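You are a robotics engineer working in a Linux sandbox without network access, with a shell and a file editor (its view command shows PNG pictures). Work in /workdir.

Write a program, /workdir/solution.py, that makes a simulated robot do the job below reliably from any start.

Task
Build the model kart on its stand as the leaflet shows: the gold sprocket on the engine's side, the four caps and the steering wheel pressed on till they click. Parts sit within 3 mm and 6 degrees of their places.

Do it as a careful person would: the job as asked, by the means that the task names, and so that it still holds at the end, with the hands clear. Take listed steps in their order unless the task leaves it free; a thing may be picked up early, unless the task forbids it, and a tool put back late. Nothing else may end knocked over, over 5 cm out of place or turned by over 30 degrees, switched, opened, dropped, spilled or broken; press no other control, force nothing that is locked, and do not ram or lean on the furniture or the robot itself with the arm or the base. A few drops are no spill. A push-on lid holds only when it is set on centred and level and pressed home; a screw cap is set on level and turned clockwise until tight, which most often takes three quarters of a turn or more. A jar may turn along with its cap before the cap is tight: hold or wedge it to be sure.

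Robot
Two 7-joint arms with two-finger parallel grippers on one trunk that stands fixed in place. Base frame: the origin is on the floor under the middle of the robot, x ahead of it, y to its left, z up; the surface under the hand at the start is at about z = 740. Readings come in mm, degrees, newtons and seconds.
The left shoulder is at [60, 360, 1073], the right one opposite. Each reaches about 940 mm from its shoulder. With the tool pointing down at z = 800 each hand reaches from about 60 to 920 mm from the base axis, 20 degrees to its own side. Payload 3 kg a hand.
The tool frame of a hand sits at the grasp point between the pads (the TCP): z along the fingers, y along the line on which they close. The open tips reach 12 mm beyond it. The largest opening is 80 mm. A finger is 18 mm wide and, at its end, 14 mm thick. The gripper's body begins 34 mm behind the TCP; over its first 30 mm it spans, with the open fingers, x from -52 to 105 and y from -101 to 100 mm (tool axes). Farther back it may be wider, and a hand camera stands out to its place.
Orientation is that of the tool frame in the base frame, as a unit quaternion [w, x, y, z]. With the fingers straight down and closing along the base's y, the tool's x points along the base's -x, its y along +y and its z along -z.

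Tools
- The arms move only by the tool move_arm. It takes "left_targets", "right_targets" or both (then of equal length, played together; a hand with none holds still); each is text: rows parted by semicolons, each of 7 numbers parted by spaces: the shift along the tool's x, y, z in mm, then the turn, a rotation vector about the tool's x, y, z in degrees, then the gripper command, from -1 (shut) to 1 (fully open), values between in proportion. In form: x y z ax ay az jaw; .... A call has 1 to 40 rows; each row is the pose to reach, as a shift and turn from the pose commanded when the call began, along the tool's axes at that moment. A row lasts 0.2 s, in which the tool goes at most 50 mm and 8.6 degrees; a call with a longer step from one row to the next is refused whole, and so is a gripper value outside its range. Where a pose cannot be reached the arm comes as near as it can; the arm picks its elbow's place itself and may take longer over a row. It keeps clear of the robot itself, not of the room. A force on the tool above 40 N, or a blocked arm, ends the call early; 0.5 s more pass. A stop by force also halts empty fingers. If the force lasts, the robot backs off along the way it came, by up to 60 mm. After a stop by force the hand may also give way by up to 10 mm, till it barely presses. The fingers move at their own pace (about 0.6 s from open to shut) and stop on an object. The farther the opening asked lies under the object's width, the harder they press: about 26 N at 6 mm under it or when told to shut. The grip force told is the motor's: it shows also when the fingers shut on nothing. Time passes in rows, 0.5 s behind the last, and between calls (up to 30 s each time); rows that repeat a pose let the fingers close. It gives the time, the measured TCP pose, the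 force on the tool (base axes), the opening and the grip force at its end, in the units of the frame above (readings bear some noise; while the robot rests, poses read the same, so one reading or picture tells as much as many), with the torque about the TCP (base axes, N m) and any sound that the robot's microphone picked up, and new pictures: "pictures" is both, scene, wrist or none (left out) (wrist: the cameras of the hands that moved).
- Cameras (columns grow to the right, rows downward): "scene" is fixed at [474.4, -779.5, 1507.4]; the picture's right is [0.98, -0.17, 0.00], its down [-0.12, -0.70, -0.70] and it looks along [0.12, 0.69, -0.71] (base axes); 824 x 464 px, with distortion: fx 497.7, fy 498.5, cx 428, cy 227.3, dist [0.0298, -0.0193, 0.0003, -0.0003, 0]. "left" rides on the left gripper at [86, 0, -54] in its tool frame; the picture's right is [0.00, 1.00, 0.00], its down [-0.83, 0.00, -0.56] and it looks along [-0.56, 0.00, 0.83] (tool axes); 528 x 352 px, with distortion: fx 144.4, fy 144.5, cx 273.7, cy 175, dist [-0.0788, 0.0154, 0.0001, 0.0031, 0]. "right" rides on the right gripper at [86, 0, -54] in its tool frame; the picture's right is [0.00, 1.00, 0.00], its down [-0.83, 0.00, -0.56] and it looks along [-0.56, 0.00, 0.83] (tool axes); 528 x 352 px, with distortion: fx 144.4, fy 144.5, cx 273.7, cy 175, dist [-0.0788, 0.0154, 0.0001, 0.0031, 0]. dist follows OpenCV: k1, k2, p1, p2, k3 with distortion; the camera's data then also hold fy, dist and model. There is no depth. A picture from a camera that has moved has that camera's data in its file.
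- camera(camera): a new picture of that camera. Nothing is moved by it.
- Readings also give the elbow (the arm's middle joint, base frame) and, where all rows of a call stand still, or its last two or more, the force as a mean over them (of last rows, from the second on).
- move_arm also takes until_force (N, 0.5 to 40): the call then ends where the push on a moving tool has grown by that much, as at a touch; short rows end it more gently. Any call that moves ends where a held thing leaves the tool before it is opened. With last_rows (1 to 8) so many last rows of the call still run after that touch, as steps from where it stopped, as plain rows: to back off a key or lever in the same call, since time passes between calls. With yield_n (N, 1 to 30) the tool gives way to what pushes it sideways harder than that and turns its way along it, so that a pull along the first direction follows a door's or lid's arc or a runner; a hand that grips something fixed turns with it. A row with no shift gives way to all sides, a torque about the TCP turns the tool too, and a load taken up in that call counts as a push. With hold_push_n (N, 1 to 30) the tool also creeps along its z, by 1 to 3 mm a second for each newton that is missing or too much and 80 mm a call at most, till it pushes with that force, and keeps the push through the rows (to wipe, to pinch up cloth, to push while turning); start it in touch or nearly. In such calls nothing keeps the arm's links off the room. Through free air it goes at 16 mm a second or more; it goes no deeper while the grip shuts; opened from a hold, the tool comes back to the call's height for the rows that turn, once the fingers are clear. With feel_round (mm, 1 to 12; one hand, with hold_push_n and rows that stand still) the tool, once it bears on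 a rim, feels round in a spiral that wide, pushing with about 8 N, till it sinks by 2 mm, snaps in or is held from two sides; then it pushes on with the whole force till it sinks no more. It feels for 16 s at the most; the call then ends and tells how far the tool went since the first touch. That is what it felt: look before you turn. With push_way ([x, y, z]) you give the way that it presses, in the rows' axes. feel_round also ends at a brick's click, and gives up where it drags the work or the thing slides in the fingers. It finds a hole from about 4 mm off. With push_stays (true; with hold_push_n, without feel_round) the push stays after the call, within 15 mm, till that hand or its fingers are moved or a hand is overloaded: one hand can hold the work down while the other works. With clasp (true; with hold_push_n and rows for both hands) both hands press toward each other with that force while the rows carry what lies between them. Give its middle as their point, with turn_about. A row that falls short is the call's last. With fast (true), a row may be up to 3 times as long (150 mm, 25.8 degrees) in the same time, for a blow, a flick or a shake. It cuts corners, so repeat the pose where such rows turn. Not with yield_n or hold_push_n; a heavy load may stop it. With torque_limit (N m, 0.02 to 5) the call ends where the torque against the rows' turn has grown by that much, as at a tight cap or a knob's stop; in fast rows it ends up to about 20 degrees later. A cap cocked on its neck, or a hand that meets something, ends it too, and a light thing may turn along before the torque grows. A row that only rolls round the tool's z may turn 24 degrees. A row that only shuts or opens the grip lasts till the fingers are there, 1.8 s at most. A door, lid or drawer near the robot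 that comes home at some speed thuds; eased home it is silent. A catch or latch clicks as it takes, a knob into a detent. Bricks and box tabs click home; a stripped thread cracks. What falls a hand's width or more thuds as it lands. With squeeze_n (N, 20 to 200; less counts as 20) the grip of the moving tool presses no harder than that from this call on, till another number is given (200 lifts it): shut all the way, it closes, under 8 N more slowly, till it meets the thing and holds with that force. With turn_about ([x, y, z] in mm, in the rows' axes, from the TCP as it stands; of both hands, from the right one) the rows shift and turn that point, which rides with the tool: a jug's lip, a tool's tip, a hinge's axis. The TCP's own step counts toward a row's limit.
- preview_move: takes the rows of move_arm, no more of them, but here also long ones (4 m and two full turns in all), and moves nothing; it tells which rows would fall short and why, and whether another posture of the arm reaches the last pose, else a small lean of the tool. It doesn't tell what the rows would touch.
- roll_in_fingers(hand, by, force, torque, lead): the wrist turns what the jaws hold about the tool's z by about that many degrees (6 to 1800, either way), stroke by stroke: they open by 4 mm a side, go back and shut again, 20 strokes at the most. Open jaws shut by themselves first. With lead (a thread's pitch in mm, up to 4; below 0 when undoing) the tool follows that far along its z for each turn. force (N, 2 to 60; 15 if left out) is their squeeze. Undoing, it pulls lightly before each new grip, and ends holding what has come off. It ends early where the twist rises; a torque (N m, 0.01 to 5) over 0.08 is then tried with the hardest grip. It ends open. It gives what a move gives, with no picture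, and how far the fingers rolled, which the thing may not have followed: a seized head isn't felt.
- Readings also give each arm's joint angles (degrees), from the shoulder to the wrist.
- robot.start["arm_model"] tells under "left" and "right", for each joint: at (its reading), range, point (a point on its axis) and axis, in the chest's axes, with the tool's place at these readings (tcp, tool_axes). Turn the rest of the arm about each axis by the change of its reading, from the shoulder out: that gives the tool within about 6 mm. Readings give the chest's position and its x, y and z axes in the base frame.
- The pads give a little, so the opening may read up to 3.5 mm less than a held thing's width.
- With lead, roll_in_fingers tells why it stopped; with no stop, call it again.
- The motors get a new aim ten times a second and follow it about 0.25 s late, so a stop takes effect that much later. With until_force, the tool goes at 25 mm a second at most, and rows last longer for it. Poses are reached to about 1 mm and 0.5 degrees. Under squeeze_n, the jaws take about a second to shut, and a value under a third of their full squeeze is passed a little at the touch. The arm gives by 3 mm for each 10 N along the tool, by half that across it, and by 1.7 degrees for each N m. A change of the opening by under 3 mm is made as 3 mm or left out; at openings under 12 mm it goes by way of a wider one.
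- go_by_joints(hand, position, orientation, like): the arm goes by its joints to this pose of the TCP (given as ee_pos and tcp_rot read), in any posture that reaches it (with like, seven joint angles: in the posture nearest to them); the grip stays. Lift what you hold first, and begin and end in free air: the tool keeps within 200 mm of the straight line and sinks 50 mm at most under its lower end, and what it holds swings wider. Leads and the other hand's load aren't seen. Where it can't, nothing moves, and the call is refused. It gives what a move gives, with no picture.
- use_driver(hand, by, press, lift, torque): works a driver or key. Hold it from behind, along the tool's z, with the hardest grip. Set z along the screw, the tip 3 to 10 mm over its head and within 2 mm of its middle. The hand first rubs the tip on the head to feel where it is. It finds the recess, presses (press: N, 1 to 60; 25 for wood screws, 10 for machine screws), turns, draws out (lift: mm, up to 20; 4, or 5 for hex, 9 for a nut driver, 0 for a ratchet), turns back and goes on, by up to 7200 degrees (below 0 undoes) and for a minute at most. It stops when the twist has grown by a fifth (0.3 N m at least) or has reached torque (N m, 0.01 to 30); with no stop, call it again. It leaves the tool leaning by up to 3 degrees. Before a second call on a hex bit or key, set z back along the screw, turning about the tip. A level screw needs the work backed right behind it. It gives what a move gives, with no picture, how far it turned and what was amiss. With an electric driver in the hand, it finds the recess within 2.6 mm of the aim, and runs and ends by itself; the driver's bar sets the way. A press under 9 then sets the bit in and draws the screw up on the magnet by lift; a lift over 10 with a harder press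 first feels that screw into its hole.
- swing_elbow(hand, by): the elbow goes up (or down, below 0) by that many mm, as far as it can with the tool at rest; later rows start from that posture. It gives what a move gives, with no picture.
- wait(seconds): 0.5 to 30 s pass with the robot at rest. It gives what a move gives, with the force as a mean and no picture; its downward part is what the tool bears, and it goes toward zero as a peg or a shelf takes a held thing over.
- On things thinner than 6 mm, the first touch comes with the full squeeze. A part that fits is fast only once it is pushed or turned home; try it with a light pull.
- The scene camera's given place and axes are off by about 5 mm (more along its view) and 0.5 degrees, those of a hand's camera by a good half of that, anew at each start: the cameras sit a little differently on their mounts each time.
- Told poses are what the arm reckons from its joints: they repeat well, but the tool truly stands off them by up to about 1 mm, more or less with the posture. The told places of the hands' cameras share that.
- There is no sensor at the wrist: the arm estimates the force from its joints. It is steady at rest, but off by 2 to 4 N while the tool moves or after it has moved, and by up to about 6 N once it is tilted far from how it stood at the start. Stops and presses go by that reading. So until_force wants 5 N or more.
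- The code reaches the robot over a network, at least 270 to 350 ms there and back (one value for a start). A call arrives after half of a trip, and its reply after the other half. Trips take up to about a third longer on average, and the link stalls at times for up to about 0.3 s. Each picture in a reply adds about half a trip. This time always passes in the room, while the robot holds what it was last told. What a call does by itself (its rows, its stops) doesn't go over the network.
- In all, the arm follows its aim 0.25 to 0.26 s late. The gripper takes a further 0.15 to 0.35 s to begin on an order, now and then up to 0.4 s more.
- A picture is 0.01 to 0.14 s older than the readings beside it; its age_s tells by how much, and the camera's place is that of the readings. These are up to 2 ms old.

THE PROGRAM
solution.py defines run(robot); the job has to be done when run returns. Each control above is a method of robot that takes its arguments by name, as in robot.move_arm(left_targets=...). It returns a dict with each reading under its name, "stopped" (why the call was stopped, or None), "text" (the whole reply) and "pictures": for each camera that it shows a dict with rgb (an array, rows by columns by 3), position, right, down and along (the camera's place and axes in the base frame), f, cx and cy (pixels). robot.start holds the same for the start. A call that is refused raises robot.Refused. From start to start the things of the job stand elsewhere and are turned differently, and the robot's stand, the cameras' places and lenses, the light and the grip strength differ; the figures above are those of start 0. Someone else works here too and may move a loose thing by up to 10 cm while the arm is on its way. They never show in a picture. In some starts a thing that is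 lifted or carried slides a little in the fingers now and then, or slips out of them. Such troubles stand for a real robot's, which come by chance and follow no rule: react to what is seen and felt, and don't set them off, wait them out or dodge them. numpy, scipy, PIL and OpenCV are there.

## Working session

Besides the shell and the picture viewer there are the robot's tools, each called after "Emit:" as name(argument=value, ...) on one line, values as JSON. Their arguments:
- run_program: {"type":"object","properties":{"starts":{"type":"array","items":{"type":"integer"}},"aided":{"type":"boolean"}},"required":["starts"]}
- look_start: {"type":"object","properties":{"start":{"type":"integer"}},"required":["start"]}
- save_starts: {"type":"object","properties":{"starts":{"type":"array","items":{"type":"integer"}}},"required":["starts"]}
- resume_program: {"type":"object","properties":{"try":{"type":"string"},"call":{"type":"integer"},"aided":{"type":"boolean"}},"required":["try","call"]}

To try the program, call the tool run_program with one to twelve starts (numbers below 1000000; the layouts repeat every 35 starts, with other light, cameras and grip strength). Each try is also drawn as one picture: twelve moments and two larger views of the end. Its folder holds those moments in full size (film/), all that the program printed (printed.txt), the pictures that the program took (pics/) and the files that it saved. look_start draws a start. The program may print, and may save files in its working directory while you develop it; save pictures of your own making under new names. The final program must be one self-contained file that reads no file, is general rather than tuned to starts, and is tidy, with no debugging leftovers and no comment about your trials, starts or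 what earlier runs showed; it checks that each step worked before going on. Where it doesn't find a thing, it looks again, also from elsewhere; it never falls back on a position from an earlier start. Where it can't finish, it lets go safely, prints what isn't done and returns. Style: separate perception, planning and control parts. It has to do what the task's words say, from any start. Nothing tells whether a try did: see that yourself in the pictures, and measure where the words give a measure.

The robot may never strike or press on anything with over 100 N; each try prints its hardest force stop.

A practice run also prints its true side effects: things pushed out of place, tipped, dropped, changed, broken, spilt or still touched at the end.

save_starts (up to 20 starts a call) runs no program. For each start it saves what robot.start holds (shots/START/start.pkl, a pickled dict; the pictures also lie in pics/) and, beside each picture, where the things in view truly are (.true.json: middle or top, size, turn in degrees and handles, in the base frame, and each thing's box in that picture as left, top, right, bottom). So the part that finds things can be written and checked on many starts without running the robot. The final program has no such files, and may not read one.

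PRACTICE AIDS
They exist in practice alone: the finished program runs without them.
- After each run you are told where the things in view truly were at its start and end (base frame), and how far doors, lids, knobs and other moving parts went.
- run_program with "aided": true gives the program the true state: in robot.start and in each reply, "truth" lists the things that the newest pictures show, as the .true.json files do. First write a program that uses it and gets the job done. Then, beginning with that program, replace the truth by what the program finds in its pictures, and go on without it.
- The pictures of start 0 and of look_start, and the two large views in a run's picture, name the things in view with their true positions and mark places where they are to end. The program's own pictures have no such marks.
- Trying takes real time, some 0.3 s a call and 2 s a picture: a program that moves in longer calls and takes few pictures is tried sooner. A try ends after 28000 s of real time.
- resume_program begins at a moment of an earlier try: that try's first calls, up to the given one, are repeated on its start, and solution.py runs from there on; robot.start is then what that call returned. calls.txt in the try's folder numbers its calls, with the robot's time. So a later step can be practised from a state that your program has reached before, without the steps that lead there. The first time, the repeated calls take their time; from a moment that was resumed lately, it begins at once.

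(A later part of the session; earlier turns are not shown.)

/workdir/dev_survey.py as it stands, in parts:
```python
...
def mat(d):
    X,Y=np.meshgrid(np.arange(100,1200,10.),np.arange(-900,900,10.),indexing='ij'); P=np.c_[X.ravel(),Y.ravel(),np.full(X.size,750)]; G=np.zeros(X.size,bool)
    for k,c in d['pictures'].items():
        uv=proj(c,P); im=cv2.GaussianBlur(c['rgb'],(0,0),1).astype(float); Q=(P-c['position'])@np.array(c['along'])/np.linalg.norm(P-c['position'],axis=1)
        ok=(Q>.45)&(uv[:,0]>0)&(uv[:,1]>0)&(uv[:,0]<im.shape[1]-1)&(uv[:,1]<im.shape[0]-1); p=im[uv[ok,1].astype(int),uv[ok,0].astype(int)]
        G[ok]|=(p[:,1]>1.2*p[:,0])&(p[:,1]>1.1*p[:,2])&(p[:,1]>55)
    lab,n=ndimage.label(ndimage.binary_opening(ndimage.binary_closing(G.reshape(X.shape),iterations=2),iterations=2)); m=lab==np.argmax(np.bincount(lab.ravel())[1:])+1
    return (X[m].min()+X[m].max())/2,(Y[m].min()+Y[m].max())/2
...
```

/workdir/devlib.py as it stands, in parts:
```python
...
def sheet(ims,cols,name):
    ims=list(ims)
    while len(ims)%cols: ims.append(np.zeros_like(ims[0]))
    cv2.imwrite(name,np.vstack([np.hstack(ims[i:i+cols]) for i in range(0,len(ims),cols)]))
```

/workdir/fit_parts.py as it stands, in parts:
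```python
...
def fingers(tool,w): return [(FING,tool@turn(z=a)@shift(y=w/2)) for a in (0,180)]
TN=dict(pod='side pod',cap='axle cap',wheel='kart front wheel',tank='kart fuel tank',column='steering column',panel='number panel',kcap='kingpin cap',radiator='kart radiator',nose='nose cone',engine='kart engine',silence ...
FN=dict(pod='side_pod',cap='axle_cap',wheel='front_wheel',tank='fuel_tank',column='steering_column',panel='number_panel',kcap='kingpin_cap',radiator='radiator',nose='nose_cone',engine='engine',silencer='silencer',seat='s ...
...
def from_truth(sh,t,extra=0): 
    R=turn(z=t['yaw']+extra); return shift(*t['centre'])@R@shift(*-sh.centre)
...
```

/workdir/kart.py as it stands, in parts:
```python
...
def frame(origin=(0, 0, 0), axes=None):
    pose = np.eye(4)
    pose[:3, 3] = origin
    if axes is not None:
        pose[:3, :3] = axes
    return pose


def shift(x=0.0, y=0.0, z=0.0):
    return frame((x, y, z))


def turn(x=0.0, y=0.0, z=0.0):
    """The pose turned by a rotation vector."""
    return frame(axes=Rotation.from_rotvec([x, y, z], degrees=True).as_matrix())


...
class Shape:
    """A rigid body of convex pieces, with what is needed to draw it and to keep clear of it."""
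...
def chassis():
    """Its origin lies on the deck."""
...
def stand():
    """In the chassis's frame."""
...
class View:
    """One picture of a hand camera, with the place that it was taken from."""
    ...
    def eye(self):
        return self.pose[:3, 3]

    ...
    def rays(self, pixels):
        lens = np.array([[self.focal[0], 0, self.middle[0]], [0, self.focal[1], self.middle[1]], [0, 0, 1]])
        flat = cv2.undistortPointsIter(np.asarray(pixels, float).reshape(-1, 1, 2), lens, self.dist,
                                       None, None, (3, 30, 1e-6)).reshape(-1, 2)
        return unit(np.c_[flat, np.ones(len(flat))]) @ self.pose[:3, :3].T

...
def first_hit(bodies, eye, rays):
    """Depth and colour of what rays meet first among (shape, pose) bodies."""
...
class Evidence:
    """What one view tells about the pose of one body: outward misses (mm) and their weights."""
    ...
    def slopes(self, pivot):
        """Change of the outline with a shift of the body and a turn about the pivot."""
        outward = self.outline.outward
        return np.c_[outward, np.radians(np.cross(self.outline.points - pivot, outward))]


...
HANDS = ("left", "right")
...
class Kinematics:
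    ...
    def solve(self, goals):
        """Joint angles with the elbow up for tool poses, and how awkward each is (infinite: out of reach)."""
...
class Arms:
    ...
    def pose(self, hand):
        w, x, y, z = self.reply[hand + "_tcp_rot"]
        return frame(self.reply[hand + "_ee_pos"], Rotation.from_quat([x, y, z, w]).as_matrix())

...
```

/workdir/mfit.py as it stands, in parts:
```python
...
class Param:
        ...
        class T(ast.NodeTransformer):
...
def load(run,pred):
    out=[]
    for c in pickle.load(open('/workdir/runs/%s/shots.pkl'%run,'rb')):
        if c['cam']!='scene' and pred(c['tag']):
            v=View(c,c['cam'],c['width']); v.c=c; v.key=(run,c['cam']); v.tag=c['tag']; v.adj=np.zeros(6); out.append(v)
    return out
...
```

Emit:
run_program(starts=[35,36,37,38,39,40,41,42,43,44,45,46], aided=true)

```text
start 35: the program ran to its end; ended at 73 s after 53 calls; force stops 0; side effects: none; picture: runs/011_start35/film.png
truly, at the start (base frame, mm): kart rear axle middle [743.0, 235.0, 770.0], turned -90.0 degrees; kart front wheel middle [829.0, -199.0, 768.0], turned 125.0 degrees; side pod middle [556.0, 118.0, 761.0], turned -90.0 degrees; kart front wheel middle [826.0, -88.0, 768.0], turned -103.0 degrees; side pod middle [556.0, -58.0, 761.0], turned -90.0 degrees; kart seat middle [848.0, 308.0, 779.0], turned -4.0 degrees; kart engine middle [732.0, 312.0, 772.0], turned -149.0 degrees; kart radiator middle [613.0, 359.0, 775.0], turned 28.0 degrees; kart silencer middle [659.0, 326.0, 766.0], turned 0.0 degrees; steering column middle [760.0, -245.0, 776.0], turned 88.0 degrees; kart fuel tank middle [811.0, -265.0, 766.0], turned -90.0 degrees; number panel middle [632.0, -301.0, 777.0], turned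 -146.0 degrees; nose cone middle [657.0, -405.0, 759.0], turned 27.0 degrees; kart rear bumper middle [745.0, 415.0, 764.0], turned -90.0 degrees; axle cap middle [521.0, 19.0, 753.0], turned 146.0 degrees; kingpin cap middle [724.0, -175.0, 756.0], turned 73.0 degrees
truly, at the end (base frame, mm): kart rear axle middle [743.0, 235.0, 770.0], turned -90.0 degrees; kart front wheel middle [829.0, -199.0, 768.0], turned 125.0 degrees; side pod middle [556.0, 118.0, 761.0], turned -90.0 degrees; kart front wheel middle [826.0, -88.0, 768.0], turned -103.0 degrees; side pod middle [556.0, -58.0, 761.0], turned -90.0 degrees; kart seat middle [848.0, 308.0, 779.0], turned -4.0 degrees; kart engine middle [732.0, 312.0, 772.0], turned -149.0 degrees; kart radiator middle [613.0, 359.0, 775.0], turned 28.0 degrees; kart silencer middle [659.0, 326.0, 766.0], turned 0.0 degrees; steering column middle [760.0, -245.0, 776.0], turned 88.0 degrees; kart fuel tank middle [811.0, -265.0, 766.0], turned -90.0 degrees; number panel middle [632.0, -301.0, 777.0], turned -146.0 degrees; nose cone middle [657.0, -405.0, 759.0], turned 27.0 degrees; kart rear bumper middle [745.0, 415.0, 764.0], turned -90.0 degrees; axle cap middle [521.0, 19.0, 753.0], turned 146.0 degrees; kingpin cap middle [724.0, -175.0, 756.0], turned 73.0 degrees

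start 36: the program ran to its end; ended at 71 s after 53 calls; force stops 0; side effects: none; picture: runs/011_start36/film.png
truly, at the start (base frame, mm): kart rear axle middle [693.0, 285.0, 770.0], turned -90.0 degrees; kart front wheel middle [750.0, -135.0, 769.0], turned -90.0 degrees; side pod middle [465.0, 245.0, 753.0], turned -82.0 degrees; kart front wheel middle [663.0, -135.0, 769.0], turned -90.0 degrees; side pod middle [506.0, -8.0, 761.0], turned -90.0 degrees; kart seat middle [761.0, 377.0, 779.0], turned -90.0 degrees; kart engine middle [687.0, 397.0, 772.0], turned 100.0 degrees; kart radiator middle [571.0, 386.0, 775.0], turned 18.0 degrees; kart silencer middle [530.0, 531.0, 748.0], turned -123.0 degrees; steering column middle [653.0, -247.0, 776.0], turned -114.0 degrees; kart fuel tank middle [757.0, -193.0, 766.0], turned -96.0 degrees; number panel middle [614.0, -192.0, 777.0], turned 147.0 degrees; nose cone middle [754.0, -283.0, 761.0], turned -104.0 degrees; kart rear bumper middle [671.0, 522.0, 760.0], turned 58.0 degrees; axle cap middle [486.0, 385.0, 756.0], turned 30.0 degrees; kingpin cap middle [758.0, -13.0, 756.0], turned -43.0 degrees
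truly, at the end (base frame, mm): kart rear axle middle [693.0, 285.0, 770.0], turned -90.0 degrees; kart front wheel middle [750.0, -135.0, 769.0], turned -90.0 degrees; side pod middle [465.0, 245.0, 753.0], turned -82.0 degrees; kart front wheel middle [663.0, -135.0, 769.0], turned -90.0 degrees; side pod middle [506.0, -8.0, 761.0], turned -90.0 degrees; kart seat middle [761.0, 377.0, 779.0], turned -90.0 degrees; kart engine middle [687.0, 397.0, 772.0], turned 100.0 degrees; kart radiator middle [571.0, 386.0, 775.0], turned 18.0 degrees; kart silencer middle [530.0, 531.0, 748.0], turned -123.0 degrees; steering column middle [653.0, -247.0, 776.0], turned -114.0 degrees; kart fuel tank middle [757.0, -193.0, 766.0], turned -96.0 degrees; number panel middle [614.0, -192.0, 777.0], turned 147.0 degrees; nose cone middle [754.0, -283.0, 761.0], turned -104.0 degrees; kart rear bumper middle [671.0, 522.0, 760.0], turned 58.0 degrees; axle cap middle [486.0, 385.0, 756.0], turned 30.0 degrees; axle cap middle [561.0, 337.0, 756.0], turned 151.0 degrees

start 37: the program ran to its end; ended at 80 s after 54 calls; force stops 0; side effects: none; picture: runs/011_start37/film.png
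truly, at the start (base frame, mm): kart rear axle middle [743.0, 235.0, 770.0], turned -90.0 degrees; kart front wheel middle [801.0, -143.0, 768.0], turned 14.0 degrees; side pod middle [516.0, 330.0, 753.0], turned -95.0 degrees; kart front wheel middle [743.0, -180.0, 768.0], turned 2.0 degrees; side pod middle [555.0, -58.0, 761.0], turned -90.0 degrees; kart seat middle [893.0, 304.0, 770.0], turned -168.0 degrees; kart engine middle [720.0, 323.0, 772.0], turned 12.0 degrees; kart radiator middle [812.0, 368.0, 775.0], turned -91.0 degrees; kart silencer middle [690.0, 479.0, 748.0], turned -104.0 degrees; steering column middle [700.0, -248.0, 776.0], turned -26.0 degrees; kart fuel tank middle [792.0, -285.0, 766.0], turned -137.0 degrees; number panel middle [820.0, -58.0, 777.0], turned 75.0 degrees; nose cone middle [683.0, -403.0, 758.0], turned 57.0 degrees; kart rear bumper middle [569.0, 458.0, 763.0], turned 7.0 degrees; axle cap middle [515.0, 166.0, 747.0], turned -132.0 degrees; kingpin cap middle [652.0, -307.0, 756.0], turned -147.0 degrees
truly, at the end (base frame, mm): kart rear axle middle [743.0, 235.0, 770.0], turned -90.0 degrees; kart front wheel middle [801.0, -143.0, 768.0], turned 14.0 degrees; side pod middle [516.0, 330.0, 753.0], turned -95.0 degrees; kart front wheel middle [743.0, -180.0, 768.0], turned 2.0 degrees; side pod middle [555.0, -58.0, 761.0], turned -90.0 degrees; kart seat middle [893.0, 304.0, 770.0], turned -168.0 degrees; kart engine middle [720.0, 323.0, 772.0], turned 12.0 degrees; kart radiator middle [812.0, 368.0, 775.0], turned -91.0 degrees; kart silencer middle [690.0, 479.0, 748.0], turned -104.0 degrees; steering column middle [700.0, -248.0, 776.0], turned -26.0 degrees; kart fuel tank middle [792.0,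 -285.0, 766.0], turned -137.0 degrees; number panel middle [820.0, -58.0, 777.0], turned 75.0 degrees; nose cone middle [683.0, -403.0, 758.0], turned 57.0 degrees; kart rear bumper middle [569.0, 458.0, 763.0], turned 7.0 degrees; axle cap middle [515.0, 166.0, 747.0], turned -132.0 degrees; axle cap middle [667.0, 339.0, 756.0], turned 119.0 degrees

start 38: the program ran to its end; ended at 71 s after 53 calls; force stops 0; side effects: none; picture: runs/011_start38/film.png
truly, at the start (base frame, mm): kart rear axle middle [643.0, 185.0, 770.0], turned -90.0 degrees; kart front wheel middle [691.0, -338.0, 768.0], turned -10.0 degrees; side pod middle [456.0, 68.0, 761.0], turned -90.0 degrees; kart front wheel middle [716.0, -140.0, 768.0], turned 170.0 degrees; side pod middle [455.0, -108.0, 761.0], turned -90.0 degrees; kart seat middle [727.0, 119.0, 779.0], turned 168.0 degrees; kart engine middle [604.0, 316.0, 772.0], turned -12.0 degrees; kart radiator middle [460.0, 298.0, 775.0], turned -56.0 degrees; kart silencer middle [527.0, 415.0, 756.0], turned -86.0 degrees; steering column middle [628.0, -327.0, 776.0], turned 100.0 degrees; kart fuel tank middle [737.0, -303.0, 766.0], turned -91.0 degrees; number panel middle [661.0, -200.0, 777.0], turned 139.0 degrees; nose cone middle [521.0, -433.0, 761.0], turned 165.0 degrees; kart rear bumper middle [645.0, 365.0, 764.0], turned -90.0 degrees; axle cap middle [517.0, 257.0, 756.0], turned -119.0 degrees; kingpin cap middle [611.0, -220.0, 756.0], turned 150.0 degrees
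truly, at the end (base frame, mm): kart rear axle middle [643.0, 185.0, 770.0], turned -90.0 degrees; kart front wheel middle [691.0, -338.0, 768.0], turned -10.0 degrees; side pod middle [456.0, 68.0, 761.0], turned -90.0 degrees; kart front wheel middle [716.0, -140.0, 768.0], turned 170.0 degrees; side pod middle [455.0, -108.0, 761.0], turned -90.0 degrees; kart seat middle [727.0, 119.0, 779.0], turned 168.0 degrees; kart engine middle [604.0, 316.0, 772.0], turned -12.0 degrees; kart radiator middle [460.0, 298.0, 775.0], turned -56.0 degrees; kart silencer middle [527.0, 415.0, 756.0], turned -86.0 degrees; steering column middle [628.0, -327.0, 776.0], turned 100.0 degrees; kart fuel tank middle [737.0, -303.0, 766.0], turned -91.0 degrees; number panel middle [661.0, -200.0, 777.0], turned 139.0 degrees; nose cone middle [521.0, -433.0, 761.0], turned 165.0 degrees; kart rear bumper middle [645.0, 365.0, 764.0], turned -90.0 degrees; axle cap middle [517.0, 257.0, 756.0], turned -119.0 degrees; kingpin cap middle [611.0, -220.0, 756.0], turned 150.0 degrees

start 39: the program ran to its end; ended at 67 s after 51 calls; force stops 0; side effects: none; picture: runs/011_start39/film.png
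truly, at the start (base frame, mm): kart rear axle middle [793.0, 135.0, 770.0], turned -90.0 degrees; kart front wheel middle [850.0, -285.0, 769.0], turned -90.0 degrees; side pod middle [548.0, -7.0, 753.0], turned 90.0 degrees; kart front wheel middle [847.0, -227.0, 768.0], turned -103.0 degrees; side pod middle [605.0, -158.0, 761.0], turned -90.0 degrees; kart seat middle [932.0, 210.0, 773.0], turned -104.0 degrees; kart engine middle [829.0, 259.0, 772.0], turned 162.0 degrees; kart radiator middle [787.0, 386.0, 753.0], turned 173.0 degrees; kart silencer middle [733.0, 255.0, 766.0], turned -12.0 degrees; steering column middle [781.0, -336.0, 776.0], turned -70.0 degrees; kart fuel tank middle [884.0, -362.0, 766.0], turned 94.0 degrees; number panel middle [715.0, -333.0, 777.0], turned 86.0 degrees; nose cone middle [784.0, -520.0, 752.0], turned 61.0 degrees; kart rear bumper middle [795.0, 315.0, 764.0], turned -90.0 degrees; axle cap middle [583.0, 132.0, 756.0], turned 79.0 degrees; kingpin cap middle [807.0, -277.0, 756.0], turned 102.0 degrees
truly, at the end (base frame, mm): kart rear axle middle [793.0, 135.0, 770.0], turned -90.0 degrees; kart front wheel middle [850.0, -285.0, 769.0], turned -90.0 degrees; side pod middle [548.0, -7.0, 753.0], turned 90.0 degrees; kart front wheel middle [847.0, -227.0, 768.0], turned -103.0 degrees; side pod middle [605.0, -158.0, 761.0], turned -90.0 degrees; kart seat middle [932.0, 210.0, 773.0], turned -104.0 degrees; kart engine middle [829.0, 259.0, 772.0], turned 162.0 degrees; kart radiator middle [787.0, 386.0, 753.0], turned 173.0 degrees; kart silencer middle [733.0, 255.0, 766.0], turned -12.0 degrees; steering column middle [781.0, -336.0, 776.0], turned -70.0 degrees; kart fuel tank middle [884.0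, -362.0, 766.0], turned 94.0 degrees; number panel middle [715.0, -333.0, 777.0], turned 86.0 degrees; nose cone middle [784.0, -520.0, 752.0], turned 61.0 degrees; kart rear bumper middle [795.0, 315.0, 764.0], turned -90.0 degrees; axle cap middle [583.0, 132.0, 756.0], turned 79.0 degrees; kingpin cap middle [807.0, -277.0, 756.0], turned 102.0 degrees

start 40: the program ran to its end; ended at 68 s after 53 calls; force stops 0; side effects: none; picture: runs/011_start40/film.png
truly, at the start (base frame, mm): kart rear axle middle [693.0, 135.0, 770.0], turned -90.0 degrees; kart front wheel middle [740.0, -249.0, 768.0], turned -111.0 degrees; side pod middle [506.0, 18.0, 761.0], turned -90.0 degrees; kart front wheel middle [663.0, -285.0, 769.0], turned -90.0 degrees; side pod middle [775.0, -157.0, 761.0], turned 106.0 degrees; kart seat middle [761.0, 227.0, 779.0], turned -90.0 degrees; kart engine middle [705.0, 203.0, 772.0], turned 73.0 degrees; kart radiator middle [825.0, 271.0, 765.0], turned -4.0 degrees; kart silencer middle [580.0, 208.0, 766.0], turned -32.0 degrees; steering column middle [700.0, -418.0, 776.0], turned 36.0 degrees; kart fuel tank middle [761.0, -365.0, 766.0], turned -90.0 degrees; number panel middle [599.0, -395.0, 777.0], turned -2.0 degrees; nose cone middle [711.0, -525.0, 752.0], turned -117.0 degrees; kart rear bumper middle [641.0, 332.0, 764.0], turned 69.0 degrees; axle cap middle [468.0, 120.0, 752.0], turned 161.0 degrees; kingpin cap middle [635.0, -332.0, 756.0], turned 62.0 degrees
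truly, at the end (base frame, mm): kart rear axle middle [693.0, 135.0, 770.0], turned -90.0 degrees; kart front wheel middle [740.0, -249.0, 768.0], turned -111.0 degrees; side pod middle [506.0, 18.0, 761.0], turned -90.0 degrees; kart front wheel middle [663.0, -285.0, 769.0], turned -90.0 degrees; side pod middle [775.0, -157.0, 761.0], turned 106.0 degrees; kart seat middle [761.0, 227.0, 779.0], turned -90.0 degrees; kart engine middle [705.0, 203.0, 772.0], turned 73.0 degrees; kart radiator middle [825.0, 271.0, 765.0], turned -4.0 degrees; kart silencer middle [580.0, 208.0, 766.0], turned -32.0 degrees; steering column middle [700.0, -418.0, 776.0], turned 36.0 degrees; kart fuel tank middle [761.0, -365.0, 766.0], turned -90.0 degrees; number panel middle [599.0, -395.0, 777.0], turned -2.0 degrees; nose cone middle [711.0, -525.0, 752.0], turned -117.0 degrees; kart rear bumper middle [641.0, 332.0, 764.0], turned 69.0 degrees; axle cap middle [468.0, 120.0, 752.0], turned 161.0 degrees; kingpin cap middle [635.0, -332.0, 756.0], turned 62.0 degrees

start 41: the program ran to its end; ended at 71 s after 53 calls; force stops 0; side effects: none; picture: runs/011_start41/film.png
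truly, at the start (base frame, mm): kart rear axle middle [693.0, 185.0, 770.0], turned -90.0 degrees; kart front wheel middle [788.0, -201.0, 768.0], turned 144.0 degrees; side pod middle [506.0, 68.0, 761.0], turned -90.0 degrees; kart front wheel middle [705.0, -272.0, 768.0], turned 13.0 degrees; side pod middle [505.0, -108.0, 761.0], turned -90.0 degrees; kart seat middle [794.0, 274.0, 779.0], turned 96.0 degrees; kart engine middle [643.0, 258.0, 772.0], turned 92.0 degrees; kart radiator middle [761.0, 451.0, 747.0], turned -63.0 degrees; kart silencer middle [447.0, 387.0, 748.0], turned 153.0 degrees; steering column middle [706.0, -350.0, 776.0], turned 126.0 degrees; kart fuel tank middle [665.0, -172.0, 766.0], turned -61.0 degrees; number panel middle [609.0, -281.0, 777.0], turned 166.0 degrees; nose cone middle [713.0, -459.0, 758.0], turned -26.0 degrees; kart rear bumper middle [619.0, 415.0, 760.0], turned 59.0 degrees; axle cap middle [476.0, 313.0, 755.0], turned 151.0 degrees; kingpin cap middle [584.0, -345.0, 756.0], turned 36.0 degrees
truly, at the end (base frame, mm): kart rear axle middle [693.0, 185.0, 770.0], turned -90.0 degrees; kart front wheel middle [788.0, -201.0, 768.0], turned 144.0 degrees; side pod middle [506.0, 68.0, 761.0], turned -90.0 degrees; kart front wheel middle [705.0, -272.0, 768.0], turned 13.0 degrees; side pod middle [505.0, -108.0, 761.0], turned -90.0 degrees; kart seat middle [794.0, 274.0, 779.0], turned 96.0 degrees; kart engine middle [643.0, 258.0, 772.0], turned 92.0 degrees; kart radiator middle [761.0, 451.0, 747.0], turned -63.0 degrees; steering column middle [706.0, -350.0, 776.0], turned 126.0 degrees; kart fuel tank middle [665.0, -172.0, 766.0], turned -61.0 degrees; number panel middle [609.0, -281.0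, 777.0], turned 166.0 degrees; nose cone middle [713.0, -459.0, 758.0], turned -26.0 degrees; kart rear bumper middle [619.0, 415.0, 760.0], turned 59.0 degrees; axle cap middle [476.0, 313.0, 755.0], turned 151.0 degrees; kingpin cap middle [584.0, -345.0, 756.0], turned 36.0 degrees; axle cap middle [741.0, 350.0, 756.0], turned -170.0 degrees

start 42: the program ran to its end; ended at 72 s after 53 calls; force stops 0; side effects: none; picture: runs/011_start42/film.png
truly, at the start (base frame, mm): kart rear axle middle [693.0, 185.0, 770.0], turned -90.0 degrees; kart front wheel middle [775.0, -265.0, 768.0], turned -145.0 degrees; side pod middle [464.0, 215.0, 753.0], turned -82.0 degrees; kart front wheel middle [689.0, -250.0, 768.0], turned -158.0 degrees; side pod middle [505.0, -108.0, 761.0], turned -90.0 degrees; kart seat middle [838.0, 288.0, 769.0], turned 25.0 degrees; kart engine middle [662.0, 325.0, 772.0], turned -160.0 degrees; kart radiator middle [770.0, 397.0, 775.0], turned 175.0 degrees; kart silencer middle [666.0, 417.0, 756.0], turned 126.0 degrees; steering column middle [691.0, -348.0, 776.0], turned -161.0 degrees; kart fuel tank middle [615.0, -341.0, 766.0], turned 121.0 degrees; number panel middle [608.0, -284.0, 777.0], turned -23.0 degrees; nose cone middle [628.0, -464.0, 757.0], turned 14.0 degrees; kart rear bumper middle [595.0, 352.0, 764.0], turned -2.0 degrees; axle cap middle [483.0, 394.0, 756.0], turned -18.0 degrees; kingpin cap middle [733.0, -139.0, 756.0], turned -121.0 degrees
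truly, at the end (base frame, mm): kart rear axle middle [693.0, 185.0, 770.0], turned -90.0 degrees; kart front wheel middle [775.0, -265.0, 768.0], turned -145.0 degrees; side pod middle [464.0, 215.0, 753.0], turned -82.0 degrees; kart front wheel middle [689.0, -250.0, 768.0], turned -158.0 degrees; side pod middle [505.0, -108.0, 761.0], turned -90.0 degrees; kart seat middle [838.0, 288.0, 769.0], turned 25.0 degrees; kart engine middle [662.0, 325.0, 772.0], turned -160.0 degrees; kart radiator middle [770.0, 397.0, 775.0], turned 175.0 degrees; kart silencer middle [666.0, 417.0, 756.0], turned 126.0 degrees; steering column middle [691.0, -348.0, 776.0], turned -161.0 degrees; kart fuel tank middle [615.0, -341.0, 766.0], turned 121.0 degrees; number panel middle [608.0, -284.0, 777.0], turned -23.0 degrees; nose cone middle [628.0, -464.0, 757.0], turned 14.0 degrees; kart rear bumper middle [595.0, 352.0, 764.0], turned -2.0 degrees; kingpin cap middle [785.0, -116.0, 756.0], turned -31.0 degrees; kart steering wheel middle [523.0, -310.0, 775.0], turned -90.0 degrees

start 43: the program ran to its end; ended at 72 s after 55 calls; force stops 0; side effects: none; picture: runs/011_start43/film.png
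truly, at the start (base frame, mm): kart rear axle middle [793.0, 85.0, 770.0], turned -90.0 degrees; kart front wheel middle [850.0, -335.0, 769.0], turned -90.0 degrees; side pod middle [567.0, 131.0, 753.0], turned -98.0 degrees; kart front wheel middle [874.0, -262.0, 768.0], turned -122.0 degrees; side pod middle [605.0, -208.0, 761.0], turned -90.0 degrees; kart seat middle [861.0, 177.0, 779.0], turned -90.0 degrees; kart engine middle [771.0, 149.0, 772.0], turned 86.0 degrees; kart radiator middle [655.0, 331.0, 747.0], turned -100.0 degrees; kart silencer middle [690.0, 203.0, 766.0], turned 141.0 degrees; steering column middle [817.0, -410.0, 776.0], turned 60.0 degrees; kart fuel tank middle [869.0, -399.0, 766.0], turned 171.0 degrees; number panel middle [733.0, -419.0, 777.0], turned -29.0 degrees; nose cone middle [722.0, -555.0, 759.0], turned 29.0 degrees; kart rear bumper middle [768.0, 297.0, 764.0], turned 73.0 degrees; axle cap middle [563.0, -174.0, 747.0], turned -93.0 degrees; kingpin cap middle [808.0, -268.0, 756.0], turned -49.0 degrees
truly, at the end (base frame, mm): kart rear axle middle [793.0, 85.0, 770.0], turned -90.0 degrees; kart front wheel middle [850.0, -335.0, 769.0], turned -90.0 degrees; side pod middle [567.0, 131.0, 753.0], turned -98.0 degrees; kart front wheel middle [874.0, -262.0, 768.0], turned -122.0 degrees; side pod middle [605.0, -208.0, 761.0], turned -90.0 degrees; kart seat middle [861.0, 177.0, 779.0], turned -90.0 degrees; kart engine middle [771.0, 149.0, 772.0], turned 86.0 degrees; kart radiator middle [655.0, 331.0, 747.0], turned -100.0 degrees; kart silencer middle [690.0, 203.0, 766.0], turned 141.0 degrees; steering column middle [817.0, -410.0, 776.0], turned 60.0 degrees; kart fuel tank middle [869.0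, -399.0, 766.0], turned 171.0 degrees; number panel middle [733.0, -419.0, 777.0], turned -29.0 degrees; nose cone middle [722.0, -555.0, 759.0], turned 29.0 degrees; kart rear bumper middle [768.0, 297.0, 764.0], turned 73.0 degrees; axle cap middle [563.0, -174.0, 747.0], turned -93.0 degrees; kingpin cap middle [808.0, -268.0, 756.0], turned -49.0 degrees

start 44: the program ran to its end; ended at 70 s after 53 calls; force stops 0; side effects: none; picture: runs/011_start44/film.png
truly, at the start (base frame, mm): kart rear axle middle [593.0, 85.0, 770.0], turned -90.0 degrees; kart front wheel middle [650.0, -335.0, 769.0], turned -90.0 degrees; side pod middle [405.0, -32.0, 761.0], turned -90.0 degrees; kart front wheel middle [563.0, -335.0, 769.0], turned -90.0 degrees; side pod middle [405.0, -208.0, 761.0], turned -90.0 degrees; kart seat middle [691.0, 20.0, 779.0], turned 157.0 degrees; kart engine middle [551.0, 199.0, 772.0], turned -69.0 degrees; kart radiator middle [392.0, 162.0, 775.0], turned -4.0 degrees; kart silencer middle [509.0, 176.0, 766.0], turned 0.0 degrees; steering column middle [593.0, -449.0, 776.0], turned 95.0 degrees; kart fuel tank middle [646.0, -417.0, 766.0], turned 52.0 degrees; number panel middle [495.0, -452.0, 777.0], turned 178.0 degrees; nose cone middle [540.0, -564.0, 752.0], turned -96.0 degrees; kart rear bumper middle [553.0, 257.0, 764.0], turned -91.0 degrees; axle cap middle [362.0, -117.0, 747.0], turned -57.0 degrees; kingpin cap middle [643.0, -253.0, 756.0], turned -74.0 degrees
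truly, at the end (base frame, mm): kart rear axle middle [593.0, 85.0, 770.0], turned -90.0 degrees; kart front wheel middle [650.0, -335.0, 769.0], turned -90.0 degrees; side pod middle [405.0, -32.0, 761.0], turned -90.0 degrees; kart front wheel middle [563.0, -335.0, 769.0], turned -90.0 degrees; side pod middle [405.0, -208.0, 761.0], turned -90.0 degrees; kart seat middle [691.0, 20.0, 779.0], turned 157.0 degrees; kart engine middle [551.0, 199.0, 772.0], turned -69.0 degrees; kart radiator middle [392.0, 162.0, 775.0], turned -4.0 degrees; kart silencer middle [509.0, 176.0, 766.0], turned 0.0 degrees; steering column middle [593.0, -449.0, 776.0], turned 95.0 degrees; kart fuel tank middle [646.0, -417.0, 766.0], turned 52.0 degrees; number panel middle [495.0, -452.0, 777.0], turned 178.0 degrees; nose cone middle [540.0, -564.0, 752.0], turned -96.0 degrees; kart rear bumper middle [553.0, 257.0, 764.0], turned -91.0 degrees; axle cap middle [362.0, -117.0, 747.0], turned -57.0 degrees; axle cap middle [457.0, 318.0, 747.0], turned -84.0 degrees

start 45: the program ran to its end; ended at 70 s after 53 calls; force stops 0; side effects: none; picture: runs/011_start45/film.png
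truly, at the start (base frame, mm): kart rear axle middle [666.0, 215.0, 770.0], turned 0.0 degrees; kart front wheel middle [632.0, -209.0, 768.0], turned 90.0 degrees; side pod middle [406.0, 118.0, 761.0], turned -90.0 degrees; kart front wheel middle [563.0, -185.0, 769.0], turned -90.0 degrees; side pod middle [405.0, -58.0, 761.0], turned -90.0 degrees; kart seat middle [753.0, 333.0, 769.0], turned 28.0 degrees; kart engine middle [542.0, 324.0, 772.0], turned 72.0 degrees; kart radiator middle [763.0, 418.0, 747.0], turned -12.0 degrees; kart silencer middle [390.0, 423.0, 766.0], turned 107.0 degrees; steering column middle [585.0, -265.0, 776.0], turned -90.0 degrees; kart fuel tank middle [653.0, -148.0, 766.0], turned -66.0 degrees; number panel middle [483.0, -296.0, 777.0], turned 44.0 degrees; nose cone middle [631.0, -414.0, 757.0], turned -33.0 degrees; kart rear bumper middle [588.0, 444.0, 764.0], turned 86.0 degrees; axle cap middle [397.0, 322.0, 756.0], turned 53.0 degrees; kingpin cap middle [531.0, -277.0, 756.0], turned 129.0 degrees
truly, at the end (base frame, mm): kart rear axle middle [666.0, 215.0, 770.0], turned 0.0 degrees; kart front wheel middle [632.0, -209.0, 768.0], turned 90.0 degrees; side pod middle [406.0, 118.0, 761.0], turned -90.0 degrees; kart front wheel middle [563.0, -185.0, 769.0], turned -90.0 degrees; side pod middle [405.0, -58.0, 761.0], turned -90.0 degrees; kart seat middle [753.0, 333.0, 769.0], turned 28.0 degrees; kart engine middle [542.0, 324.0, 772.0], turned 72.0 degrees; kart radiator middle [763.0, 418.0, 747.0], turned -12.0 degrees; kart silencer middle [390.0, 423.0, 766.0], turned 107.0 degrees; steering column middle [585.0, -265.0, 776.0], turned -90.0 degrees; kart fuel tank middle [653.0, -148.0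, 766.0], turned -66.0 degrees; number panel middle [483.0, -296.0, 777.0], turned 44.0 degrees; nose cone middle [631.0, -414.0, 757.0], turned -33.0 degrees; kart rear bumper middle [588.0, 444.0, 764.0], turned 86.0 degrees; axle cap middle [397.0, 322.0, 756.0], turned 53.0 degrees; kingpin cap middle [531.0, -277.0, 756.0], turned 129.0 degrees

start 46: the program ran to its end; ended at 68 s after 53 calls; force stops 0; side effects: none; picture: runs/011_start46/film.png
truly, at the start (base frame, mm): kart rear axle middle [823.0, 206.0, 760.0], turned 170.0 degrees; kart front wheel middle [738.0, -116.0, 768.0], turned 56.0 degrees; side pod middle [456.0, 168.0, 761.0], turned -90.0 degrees; kart front wheel middle [672.0, -109.0, 768.0], turned 75.0 degrees; side pod middle [456.0, -8.0, 761.0], turned -90.0 degrees; kart seat middle [638.0, 268.0, 779.0], turned -179.0 degrees; kart engine middle [637.0, 339.0, 772.0], turned 21.0 degrees; kart radiator middle [442.0, 392.0, 775.0], turned 42.0 degrees; kart silencer middle [575.0, 375.0, 766.0], turned -15.0 degrees; steering column middle [663.0, -216.0, 776.0], turned 139.0 degrees; kart fuel tank middle [732.0, -198.0, 766.0], turned -31.0 degrees; number panel middle [531.0, -193.0, 777.0], turned -126.0 degrees; nose cone middle [635.0, -323.0, 761.0], turned 13.0 degrees; kart rear bumper middle [674.0, 495.0, 764.0], turned -19.0 degrees; axle cap middle [475.0, 517.0, 747.0], turned -123.0 degrees; kingpin cap middle [529.0, -128.0, 756.0], turned -90.0 degrees
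truly, at the end (base frame, mm): kart rear axle middle [823.0, 206.0, 760.0], turned 170.0 degrees; kart front wheel middle [738.0, -116.0, 768.0], turned 56.0 degrees; side pod middle [456.0, 168.0, 761.0], turned -90.0 degrees; kart front wheel middle [672.0, -109.0, 768.0], turned 75.0 degrees; side pod middle [456.0, -8.0, 761.0], turned -90.0 degrees; kart seat middle [638.0, 268.0, 779.0], turned -179.0 degrees; kart engine middle [637.0, 339.0, 772.0], turned 21.0 degrees; kart radiator middle [442.0, 392.0, 775.0], turned 42.0 degrees; kart silencer middle [575.0, 375.0, 766.0], turned -15.0 degrees; steering column middle [663.0, -216.0, 776.0], turned 139.0 degrees; kart fuel tank middle [732.0, -198.0, 766.0], turned -31.0 degrees; number panel middle [531.0, -193.0, 777.0], turned -126.0 degrees; nose cone middle [635.0, -323.0, 761.0], turned 13.0 degrees; kart rear bumper middle [674.0, 495.0, 764.0], turned -19.0 degrees; axle cap middle [475.0, 517.0, 747.0], turned -123.0 degrees; kingpin cap middle [529.0, -128.0, 756.0], turned -90.0 degrees
```

```bash
cd /workdir; export OMP_NUM_THREADS=1 OPENBLAS_NUM_THREADS=1; cat runs/011_start*/log.txt | cut -c1-150 | head -20; cat > sv.py <<'E'
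import pickle,glob
from kart import *
from devlib import sheet
def loadsv(s):
    d=pickle.load(open(sorted(glob.glob('/workdir/runs/*_start%d/survey.pkl'%s))[-1],'rb'))
    for c in d['shots']: c['rgb']=cv2.imdecode(c['rgb'],1)
    return d
E
cat > t.py <<'E'
from sv import *
d=loadsv(39); print(d['mat'],[np.round(c['position'][:2]).astype(int).tolist() for c in d['shots']])
sheet([d['shots'][i]['rgb'][:290,:,::-1] for i in (1,2,5,6,9,10,13,14,16)],3,'v/a.png')
E
python t.py
```

```text
by joints [ 32.2 -38.7 -48.9 146.  -31.1  65.2   4.5] [-21. -25.   0. 148.  -0.  57. -21.] None
none 900.0 -5.714285714285666
by joints [ -6.2 -25.5 -13.7 146.8  -7.1  58.4 -15. ] [-21. -25.  -0. 148.  -0.  57. -21.] None
by joints [  2.6 -27.1 -22.7 147.8 -11.3  57.7 -12. ] [-21. -25.   0. 148.   0.  57. -21.] None
(np.float64(745.0), np.float64(-70.0)) [[570, 124], [569, 252], [569, 381], [714, 380], [714, 252], [715, 123], [739, 124], [739, 253], [740, 380], [571, -518], [571, -392], [571, -263], [570, -134], [572, -6], [675, -6], [716, -134], [715, -264], [716, -391], [716, -520], [742, -520], [741, -392], [741, -264], [740, -135]]
```

View /workdir/v/a.png

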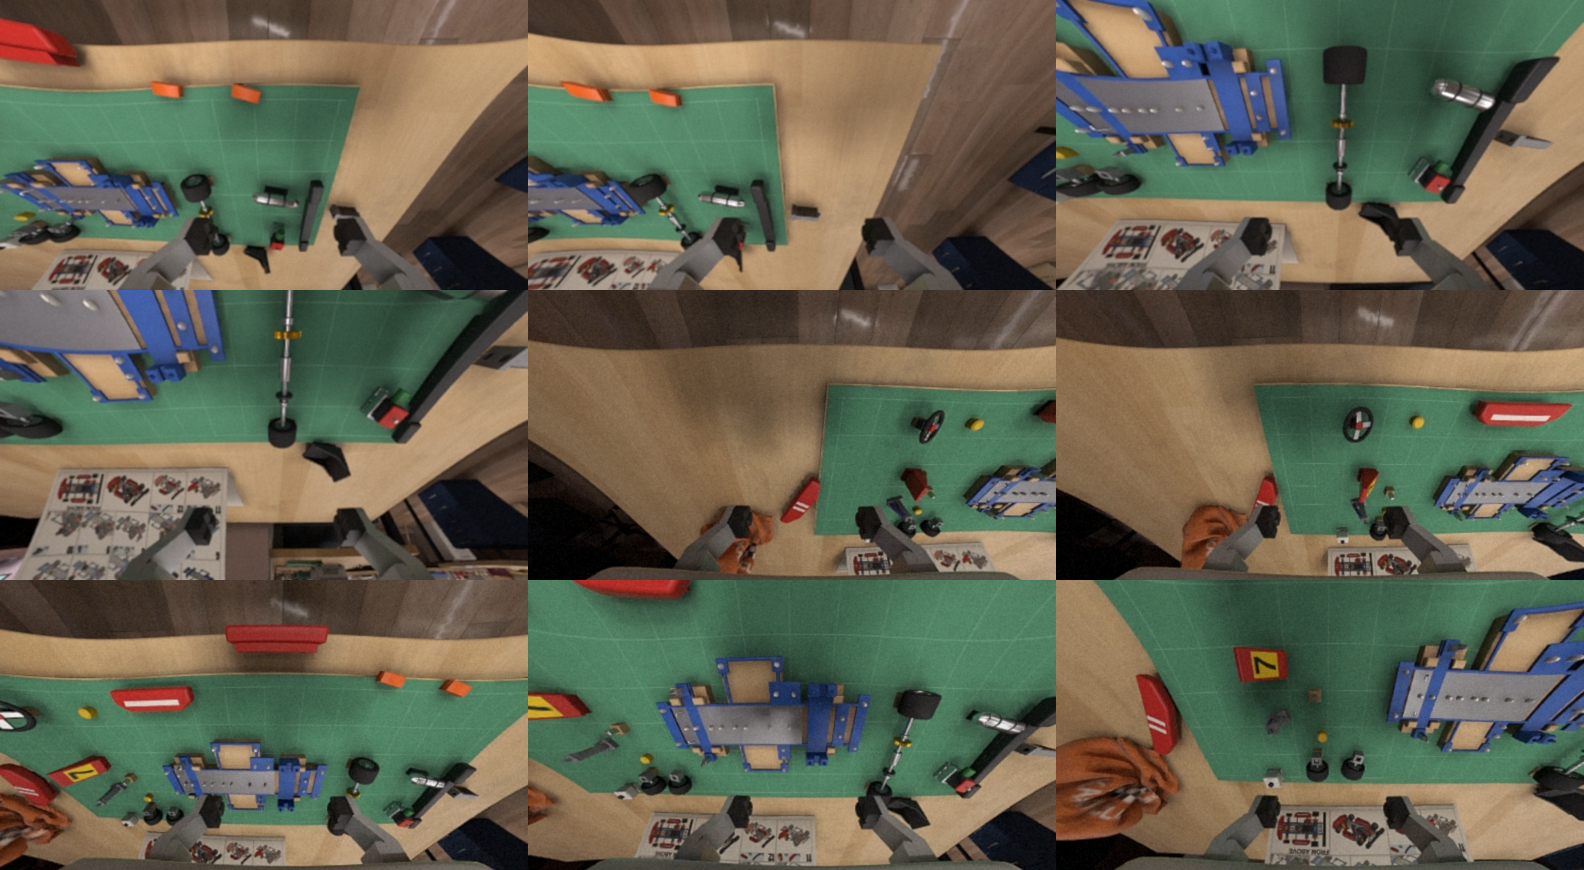

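```bash
cd /workdir; export OMP_NUM_THREADS=1 OPENBLAS_NUM_THREADS=1; cat > t.py <<'E'
from sv import *
from fit_parts import fingers,TN,FN,from_truth
import kart,copy
SH={TN[k]:Shape(getattr(kart,FN[k])()) for k in FN}; SH['kart steering wheel']=SH['steering wheel']; CH=Shape(chassis()+stand())
def calib(V):
    v=copy.copy(V[0]); v.smooth=np.mean([x.smooth for x in V],0); res=[]
    for dx in (-3,0,3):
      for dy in (-3,0,3):
        m=np.array([dx,dy,0,0,0,0.])
        for reach in (4,4,3,3,2,2,1.5):
            H=np.diag(1/np.array([3,3,3,.3,.3,.3])**2); g=-H@m; ag=[]; v.pose=v.told@frame(m[:3])@turn(*m[3:])
            for sh,W in fingers(v.tool,v.opening):
                e=Evidence(v,sh,W,[],reach,100); J=-e.slopes(v.eye); R=v.pose[:3,:3]; J=np.c_[J[:,:3]@R,J[:,3:]@R]; w=e.weights*2
                H+=J.T@(J*w[:,None]); g+=J.T@(w*e.misses); ag.append(e.agreement.mean())
            m=m+np.linalg.solve(H,g)*1.3
        res.append((np.mean(ag),m))
    return max(res,key=lambda r:r[0])
out=[]
for s in range(35,47):
    d=loadsv(s); T={}
    for tr in d['truth']:
        for t in tr: T[t['name'],round(t['centre'][0]/8),round(t['centre'][1]/8)]=t
    bodies=[(SH[t['name']],from_truth(SH[t['name']],t)) for t in T.values() if t.get('tilt',0)<3 and t['name']!='kart steering wheel']
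    ax=[t for t in T.values() if t['name']=='kart rear axle'][0]
    if s<45: bodies.append((CH,shift(ax['centre'][0]-48.6,ax['centre'][1]-201,767)@turn(z=-90)))
    for h in HANDS:
        V=[View(c,h,c['width']) for c in d['shots'] if c['cam']==h]; a,m=calib(V); print(s,h[0],round(a,2),np.round(m,1),end=' | ')
        px=[];lb=[]
        for v in V:
            v.pose=v.told@frame(m[:3])@turn(*m[3:]); U=np.stack(np.meshgrid(np.arange(528),np.arange(270)),-1).reshape(-1,2); r=v.rays(U)
            dep,col=first_hit(bodies,v.eye,r); fd,_=first_hit(fingers(v.tool,v.opening),v.eye,r)
            P=v.eye+r*((750-v.eye[2])/np.minimum(r[:,2],-1e-3))[:,None]; mx,my=d['mat']; e=np.maximum(abs(P[:,0]-mx)-167,abs(P[:,1]-my)-417); far=np.linalg.norm(P-v.eye,axis=1)>330
            col=np.where(col>=0,col,np.where(e<-20,0,np.where((e>20)&(e<80)&(P[:,0]>mx-170)&(P[:,0]<mx+160)&(P[:,1]>my),13,-1))); col[np.isfinite(fd)|far]=-1
            L=col.reshape(270,528); ok=(ndimage.minimum_filter(L,3)==ndimage.maximum_filter(L,3))&(L>=0)&(ndimage.minimum_filter(np.isinf(fd).reshape(L.shape),7))
            px.append(v.smooth[:270][ok]); lb.append(L[ok])
        px=np.vstack(px); lb=np.concatenate(lb); mat=np.median(px[lb==0],0); keep=np.concatenate([np.random.permutation(np.flatnonzero(lb==k))[:1500] for k in range(14)])
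        out.append(dict(s=s,h=h,mat=mat,px=px[keep],lb=lb[keep],m=m)); print(mat.round(),end='  ')
    print()
pickle.dump(out,open('colours.pkl','wb'))
E
time python t.py
```

```text
35 l 0.53 [ 3.7 -0.7 -3.7  0.1  0.  -0. ] | [ 60. 100.  78.]  35 r 0.47 [ 1.7 -0.6 -2.9  0.1 -0.1 -0.2] | [54. 94. 74.]  
36 l 0.52 [ 1.  -0.1  3.5 -0.1 -0.   0.1] | [ 65. 103.  79.]  36 r 0.49 [ 3.5 -4.5 -2.2 -0.   0.  -0.1] | [54. 83. 61.]  
37 l 0.55 [-1.9  1.8 -1.8 -0.2 -0.1 -0.1] | [ 81. 134. 107.]  37 r 0.51 [ 1.6 -2.9  2.4  0.3  0.  -0.1] | [ 75. 125. 100.]  
38 l 0.49 [ 1.4 -0.1 -1.  -0.1 -0.  -0.1] | [ 76. 122.  92.]  38 r 0.49 [ 5.  -3.3  0.7  0.   0.1 -0.1] | [ 67. 108.  83.]  
39 l 0.36 [ 4.2 -1.3  1.6 -0.2  0.1  0.2] | [ 72. 113.  88.]  39 r 0.52 [-1.1 -1.3 -4.   0.  -0.1 -0.2] | [ 69. 111.  84.]  Traceback (most recent call last):
  File "/workdir/t.py", line 23, in <module>
    bodies=[(SH[t['name']],from_truth(SH[t['name']],t)) for t in T.values() if t.get('tilt',0)<3 and t['name']!='kart steering wheel']
             ~~^^^^^^^^^^^
KeyError: 'orange club t-shirt'

real	0m40.349s
user	0m40.097s
sys	0m0.115s
```

```bash
cd /workdir; export OMP_NUM_THREADS=1 OPENBLAS_NUM_THREADS=1; sed -i "s/and t\['name'\]!='kart steering wheel'/and t['name']!='kart steering wheel' and t['name'] in SH/" t.py; python t.py | tail -7; cp t.py colour_data.py; cat > t.py <<'E'
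from sv import *
O=pickle.load(open('colours.pkl','rb'))
N='MAT WOOD BLACK GREY STEEL WHITE RED ORANGE YELLOW GOLD BLUE PURPLE GREEN TABLE'.split()
names=set()
for s in range(35,47):
    for tr in loadsv(s)['truth']: names|={t['name'] for t in tr}
print(names)
px=np.vstack([o['px']/o['mat']*np.array([70,112,87]) for o in O]); lb=np.concatenate([o['lb'] for o in O])
L=np.log(px+10); F=np.c_[L.mean(1),L[:,0]-L[:,1],L[:,2]-L[:,1]]
ims=[]
for k in range(14):
    f=F[lb==k]; print(N[k],len(f),np.round(np.percentile(f,[5,50,95],axis=0).T,2).tolist())
    for (a,b,ra,rb) in ((1,2,(-1,1.8),(-1.6,1.2)),(1,0,(-1,1.8),(2.6,5.6))):
        H=np.histogram2d(f[:,b],f[:,a],70,[rb,ra])[0][::-1]; im=cv2.resize((255*np.log1p(H)/np.log1p(H.max())).astype(np.uint8),(210,210),interpolation=0); im[0]=im[:,0]=128; cv2.putText(im,N[k],(5,15),0,.5,255); ims.append(im)
sheet(ims,8,'v/a.png')
E
python t.py
```

```text
40 l 0.41 [-1.7  0.4  2.4  0.3 -0.2  0.1] | [59. 94. 68.]  40 r 0.47 [ 3.7 -1.  -4.5 -0.1 -0.  -0.2] | [ 71. 106.  74.]  
41 l 0.53 [-1.3  2.9  2.1 -0.1 -0.1 -0. ] | [ 88. 123.  88.]  41 r 0.52 [ 4.8  1.   2.5 -0.2  0.  -0.1] | [ 76. 112.  84.]  
42 l 0.57 [-0.   1.5 -3.5  0.   0.1  0.1] | [ 69. 110.  83.]  42 r 0.5 [ 1.6 -1.2 -2.5 -0.  -0.1 -0.2] | [ 72. 116.  89.]  
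43 l 0.48 [-0.5 -3.9  1.5  0.  -0.  -0.1] | [ 63. 100.  77.]  43 r 0.52 [-1.1  1.9 -4.3 -0.1  0.   0.2] | [60. 95. 72.]  
44 l 0.48 [ 3.1  0.4 -1.2 -0.1  0.1  0.1] | [ 76. 118.  90.]  44 r 0.56 [0.6 2.2 3.5 0.  0.1 0.2] | [ 69. 107.  80.]  
45 l 0.47 [-1.7 -0.1 -0.8 -0.2 -0.1 -0.1] | [ 88. 144. 114.]  45 r 0.55 [ 0.9 -1.9  4.   0.2  0.1  0.2] | [ 81. 131. 103.]  
46 l 0.57 [-2.5 -2.6 -4.8 -0.1  0.1  0.4] | [ 68. 105.  81.]  46 r 0.53 [ 1.4 -3.  -1.   0.1 -0.1 -0.2] | [62. 99. 76.]  
{'side pod', 'kart seat', 'steering column', 'kart rear axle', 'kart rear bumper', 'kingpin cap', 'nose cone', 'kart engine', 'orange club t-shirt', 'kart front wheel', 'kart radiator', 'axle cap', 'kart silencer', 'number panel', 'kart kit board', 'kart fuel tank', 'kart chassis', 'kart steering wheel', 'model kart leaflet'}
MAT 36000 [[4.15, 4.59, 4.79], [-0.46, -0.43, -0.26], [-0.26, -0.23, -0.19]]
WOOD 30000 [[3.93, 4.92, 5.18], [0.04, 0.18, 0.21], [-0.34, -0.26, -0.06]]
BLACK 34689 [[3.04, 3.77, 4.34], [-0.26, 0.02, 0.08], [-0.19, -0.02, 0.02]]
GREY 34500 [[3.95, 4.82, 5.17], [-0.1, 0.02, 0.05], [-0.1, 0.02, 0.06]]
STEEL 34514 [[3.81, 4.51, 5.22], [-0.4, -0.03, 0.06], [-0.22, -0.04, 0.2]]
WHITE 24866 [[4.22, 5.06, 5.43], [-0.11, 0.03, 0.2], [-0.14, -0.05, -0.02]]
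RED 35747 [[3.6, 4.3, 4.68], [0.47, 0.99, 1.21], [-0.31, -0.11, -0.05]]
ORANGE 16522 [[3.77, 4.54, 4.87], [0.33, 0.7, 0.81], [-0.84, -0.57, -0.35]]
YELLOW 19658 [[3.48, 4.5, 4.91], [0.02, 0.19, 0.29], [-1.7, -1.16, -0.57]]
GOLD 7027 [[3.48, 4.17, 4.95], [-0.24, 0.16, 0.36], [-1.59, -0.98, -0.25]]
BLUE 30076 [[3.87, 4.51, 4.78], [-0.44, -0.3, -0.06], [0.23, 0.49, 0.57]]
PURPLE 7478 [[3.68, 4.12, 4.45], [-0.06, 0.25, 0.36], [0.11, 0.52, 0.64]]
GREEN 8601 [[3.56, 4.12, 4.5], [-0.74, -0.53, -0.16], [-0.63, -0.48, -0.2]]
TABLE 18000 [[4.42, 4.91, 5.16], [0.13, 0.18, 0.2], [-0.31, -0.27, -0.17]]
```

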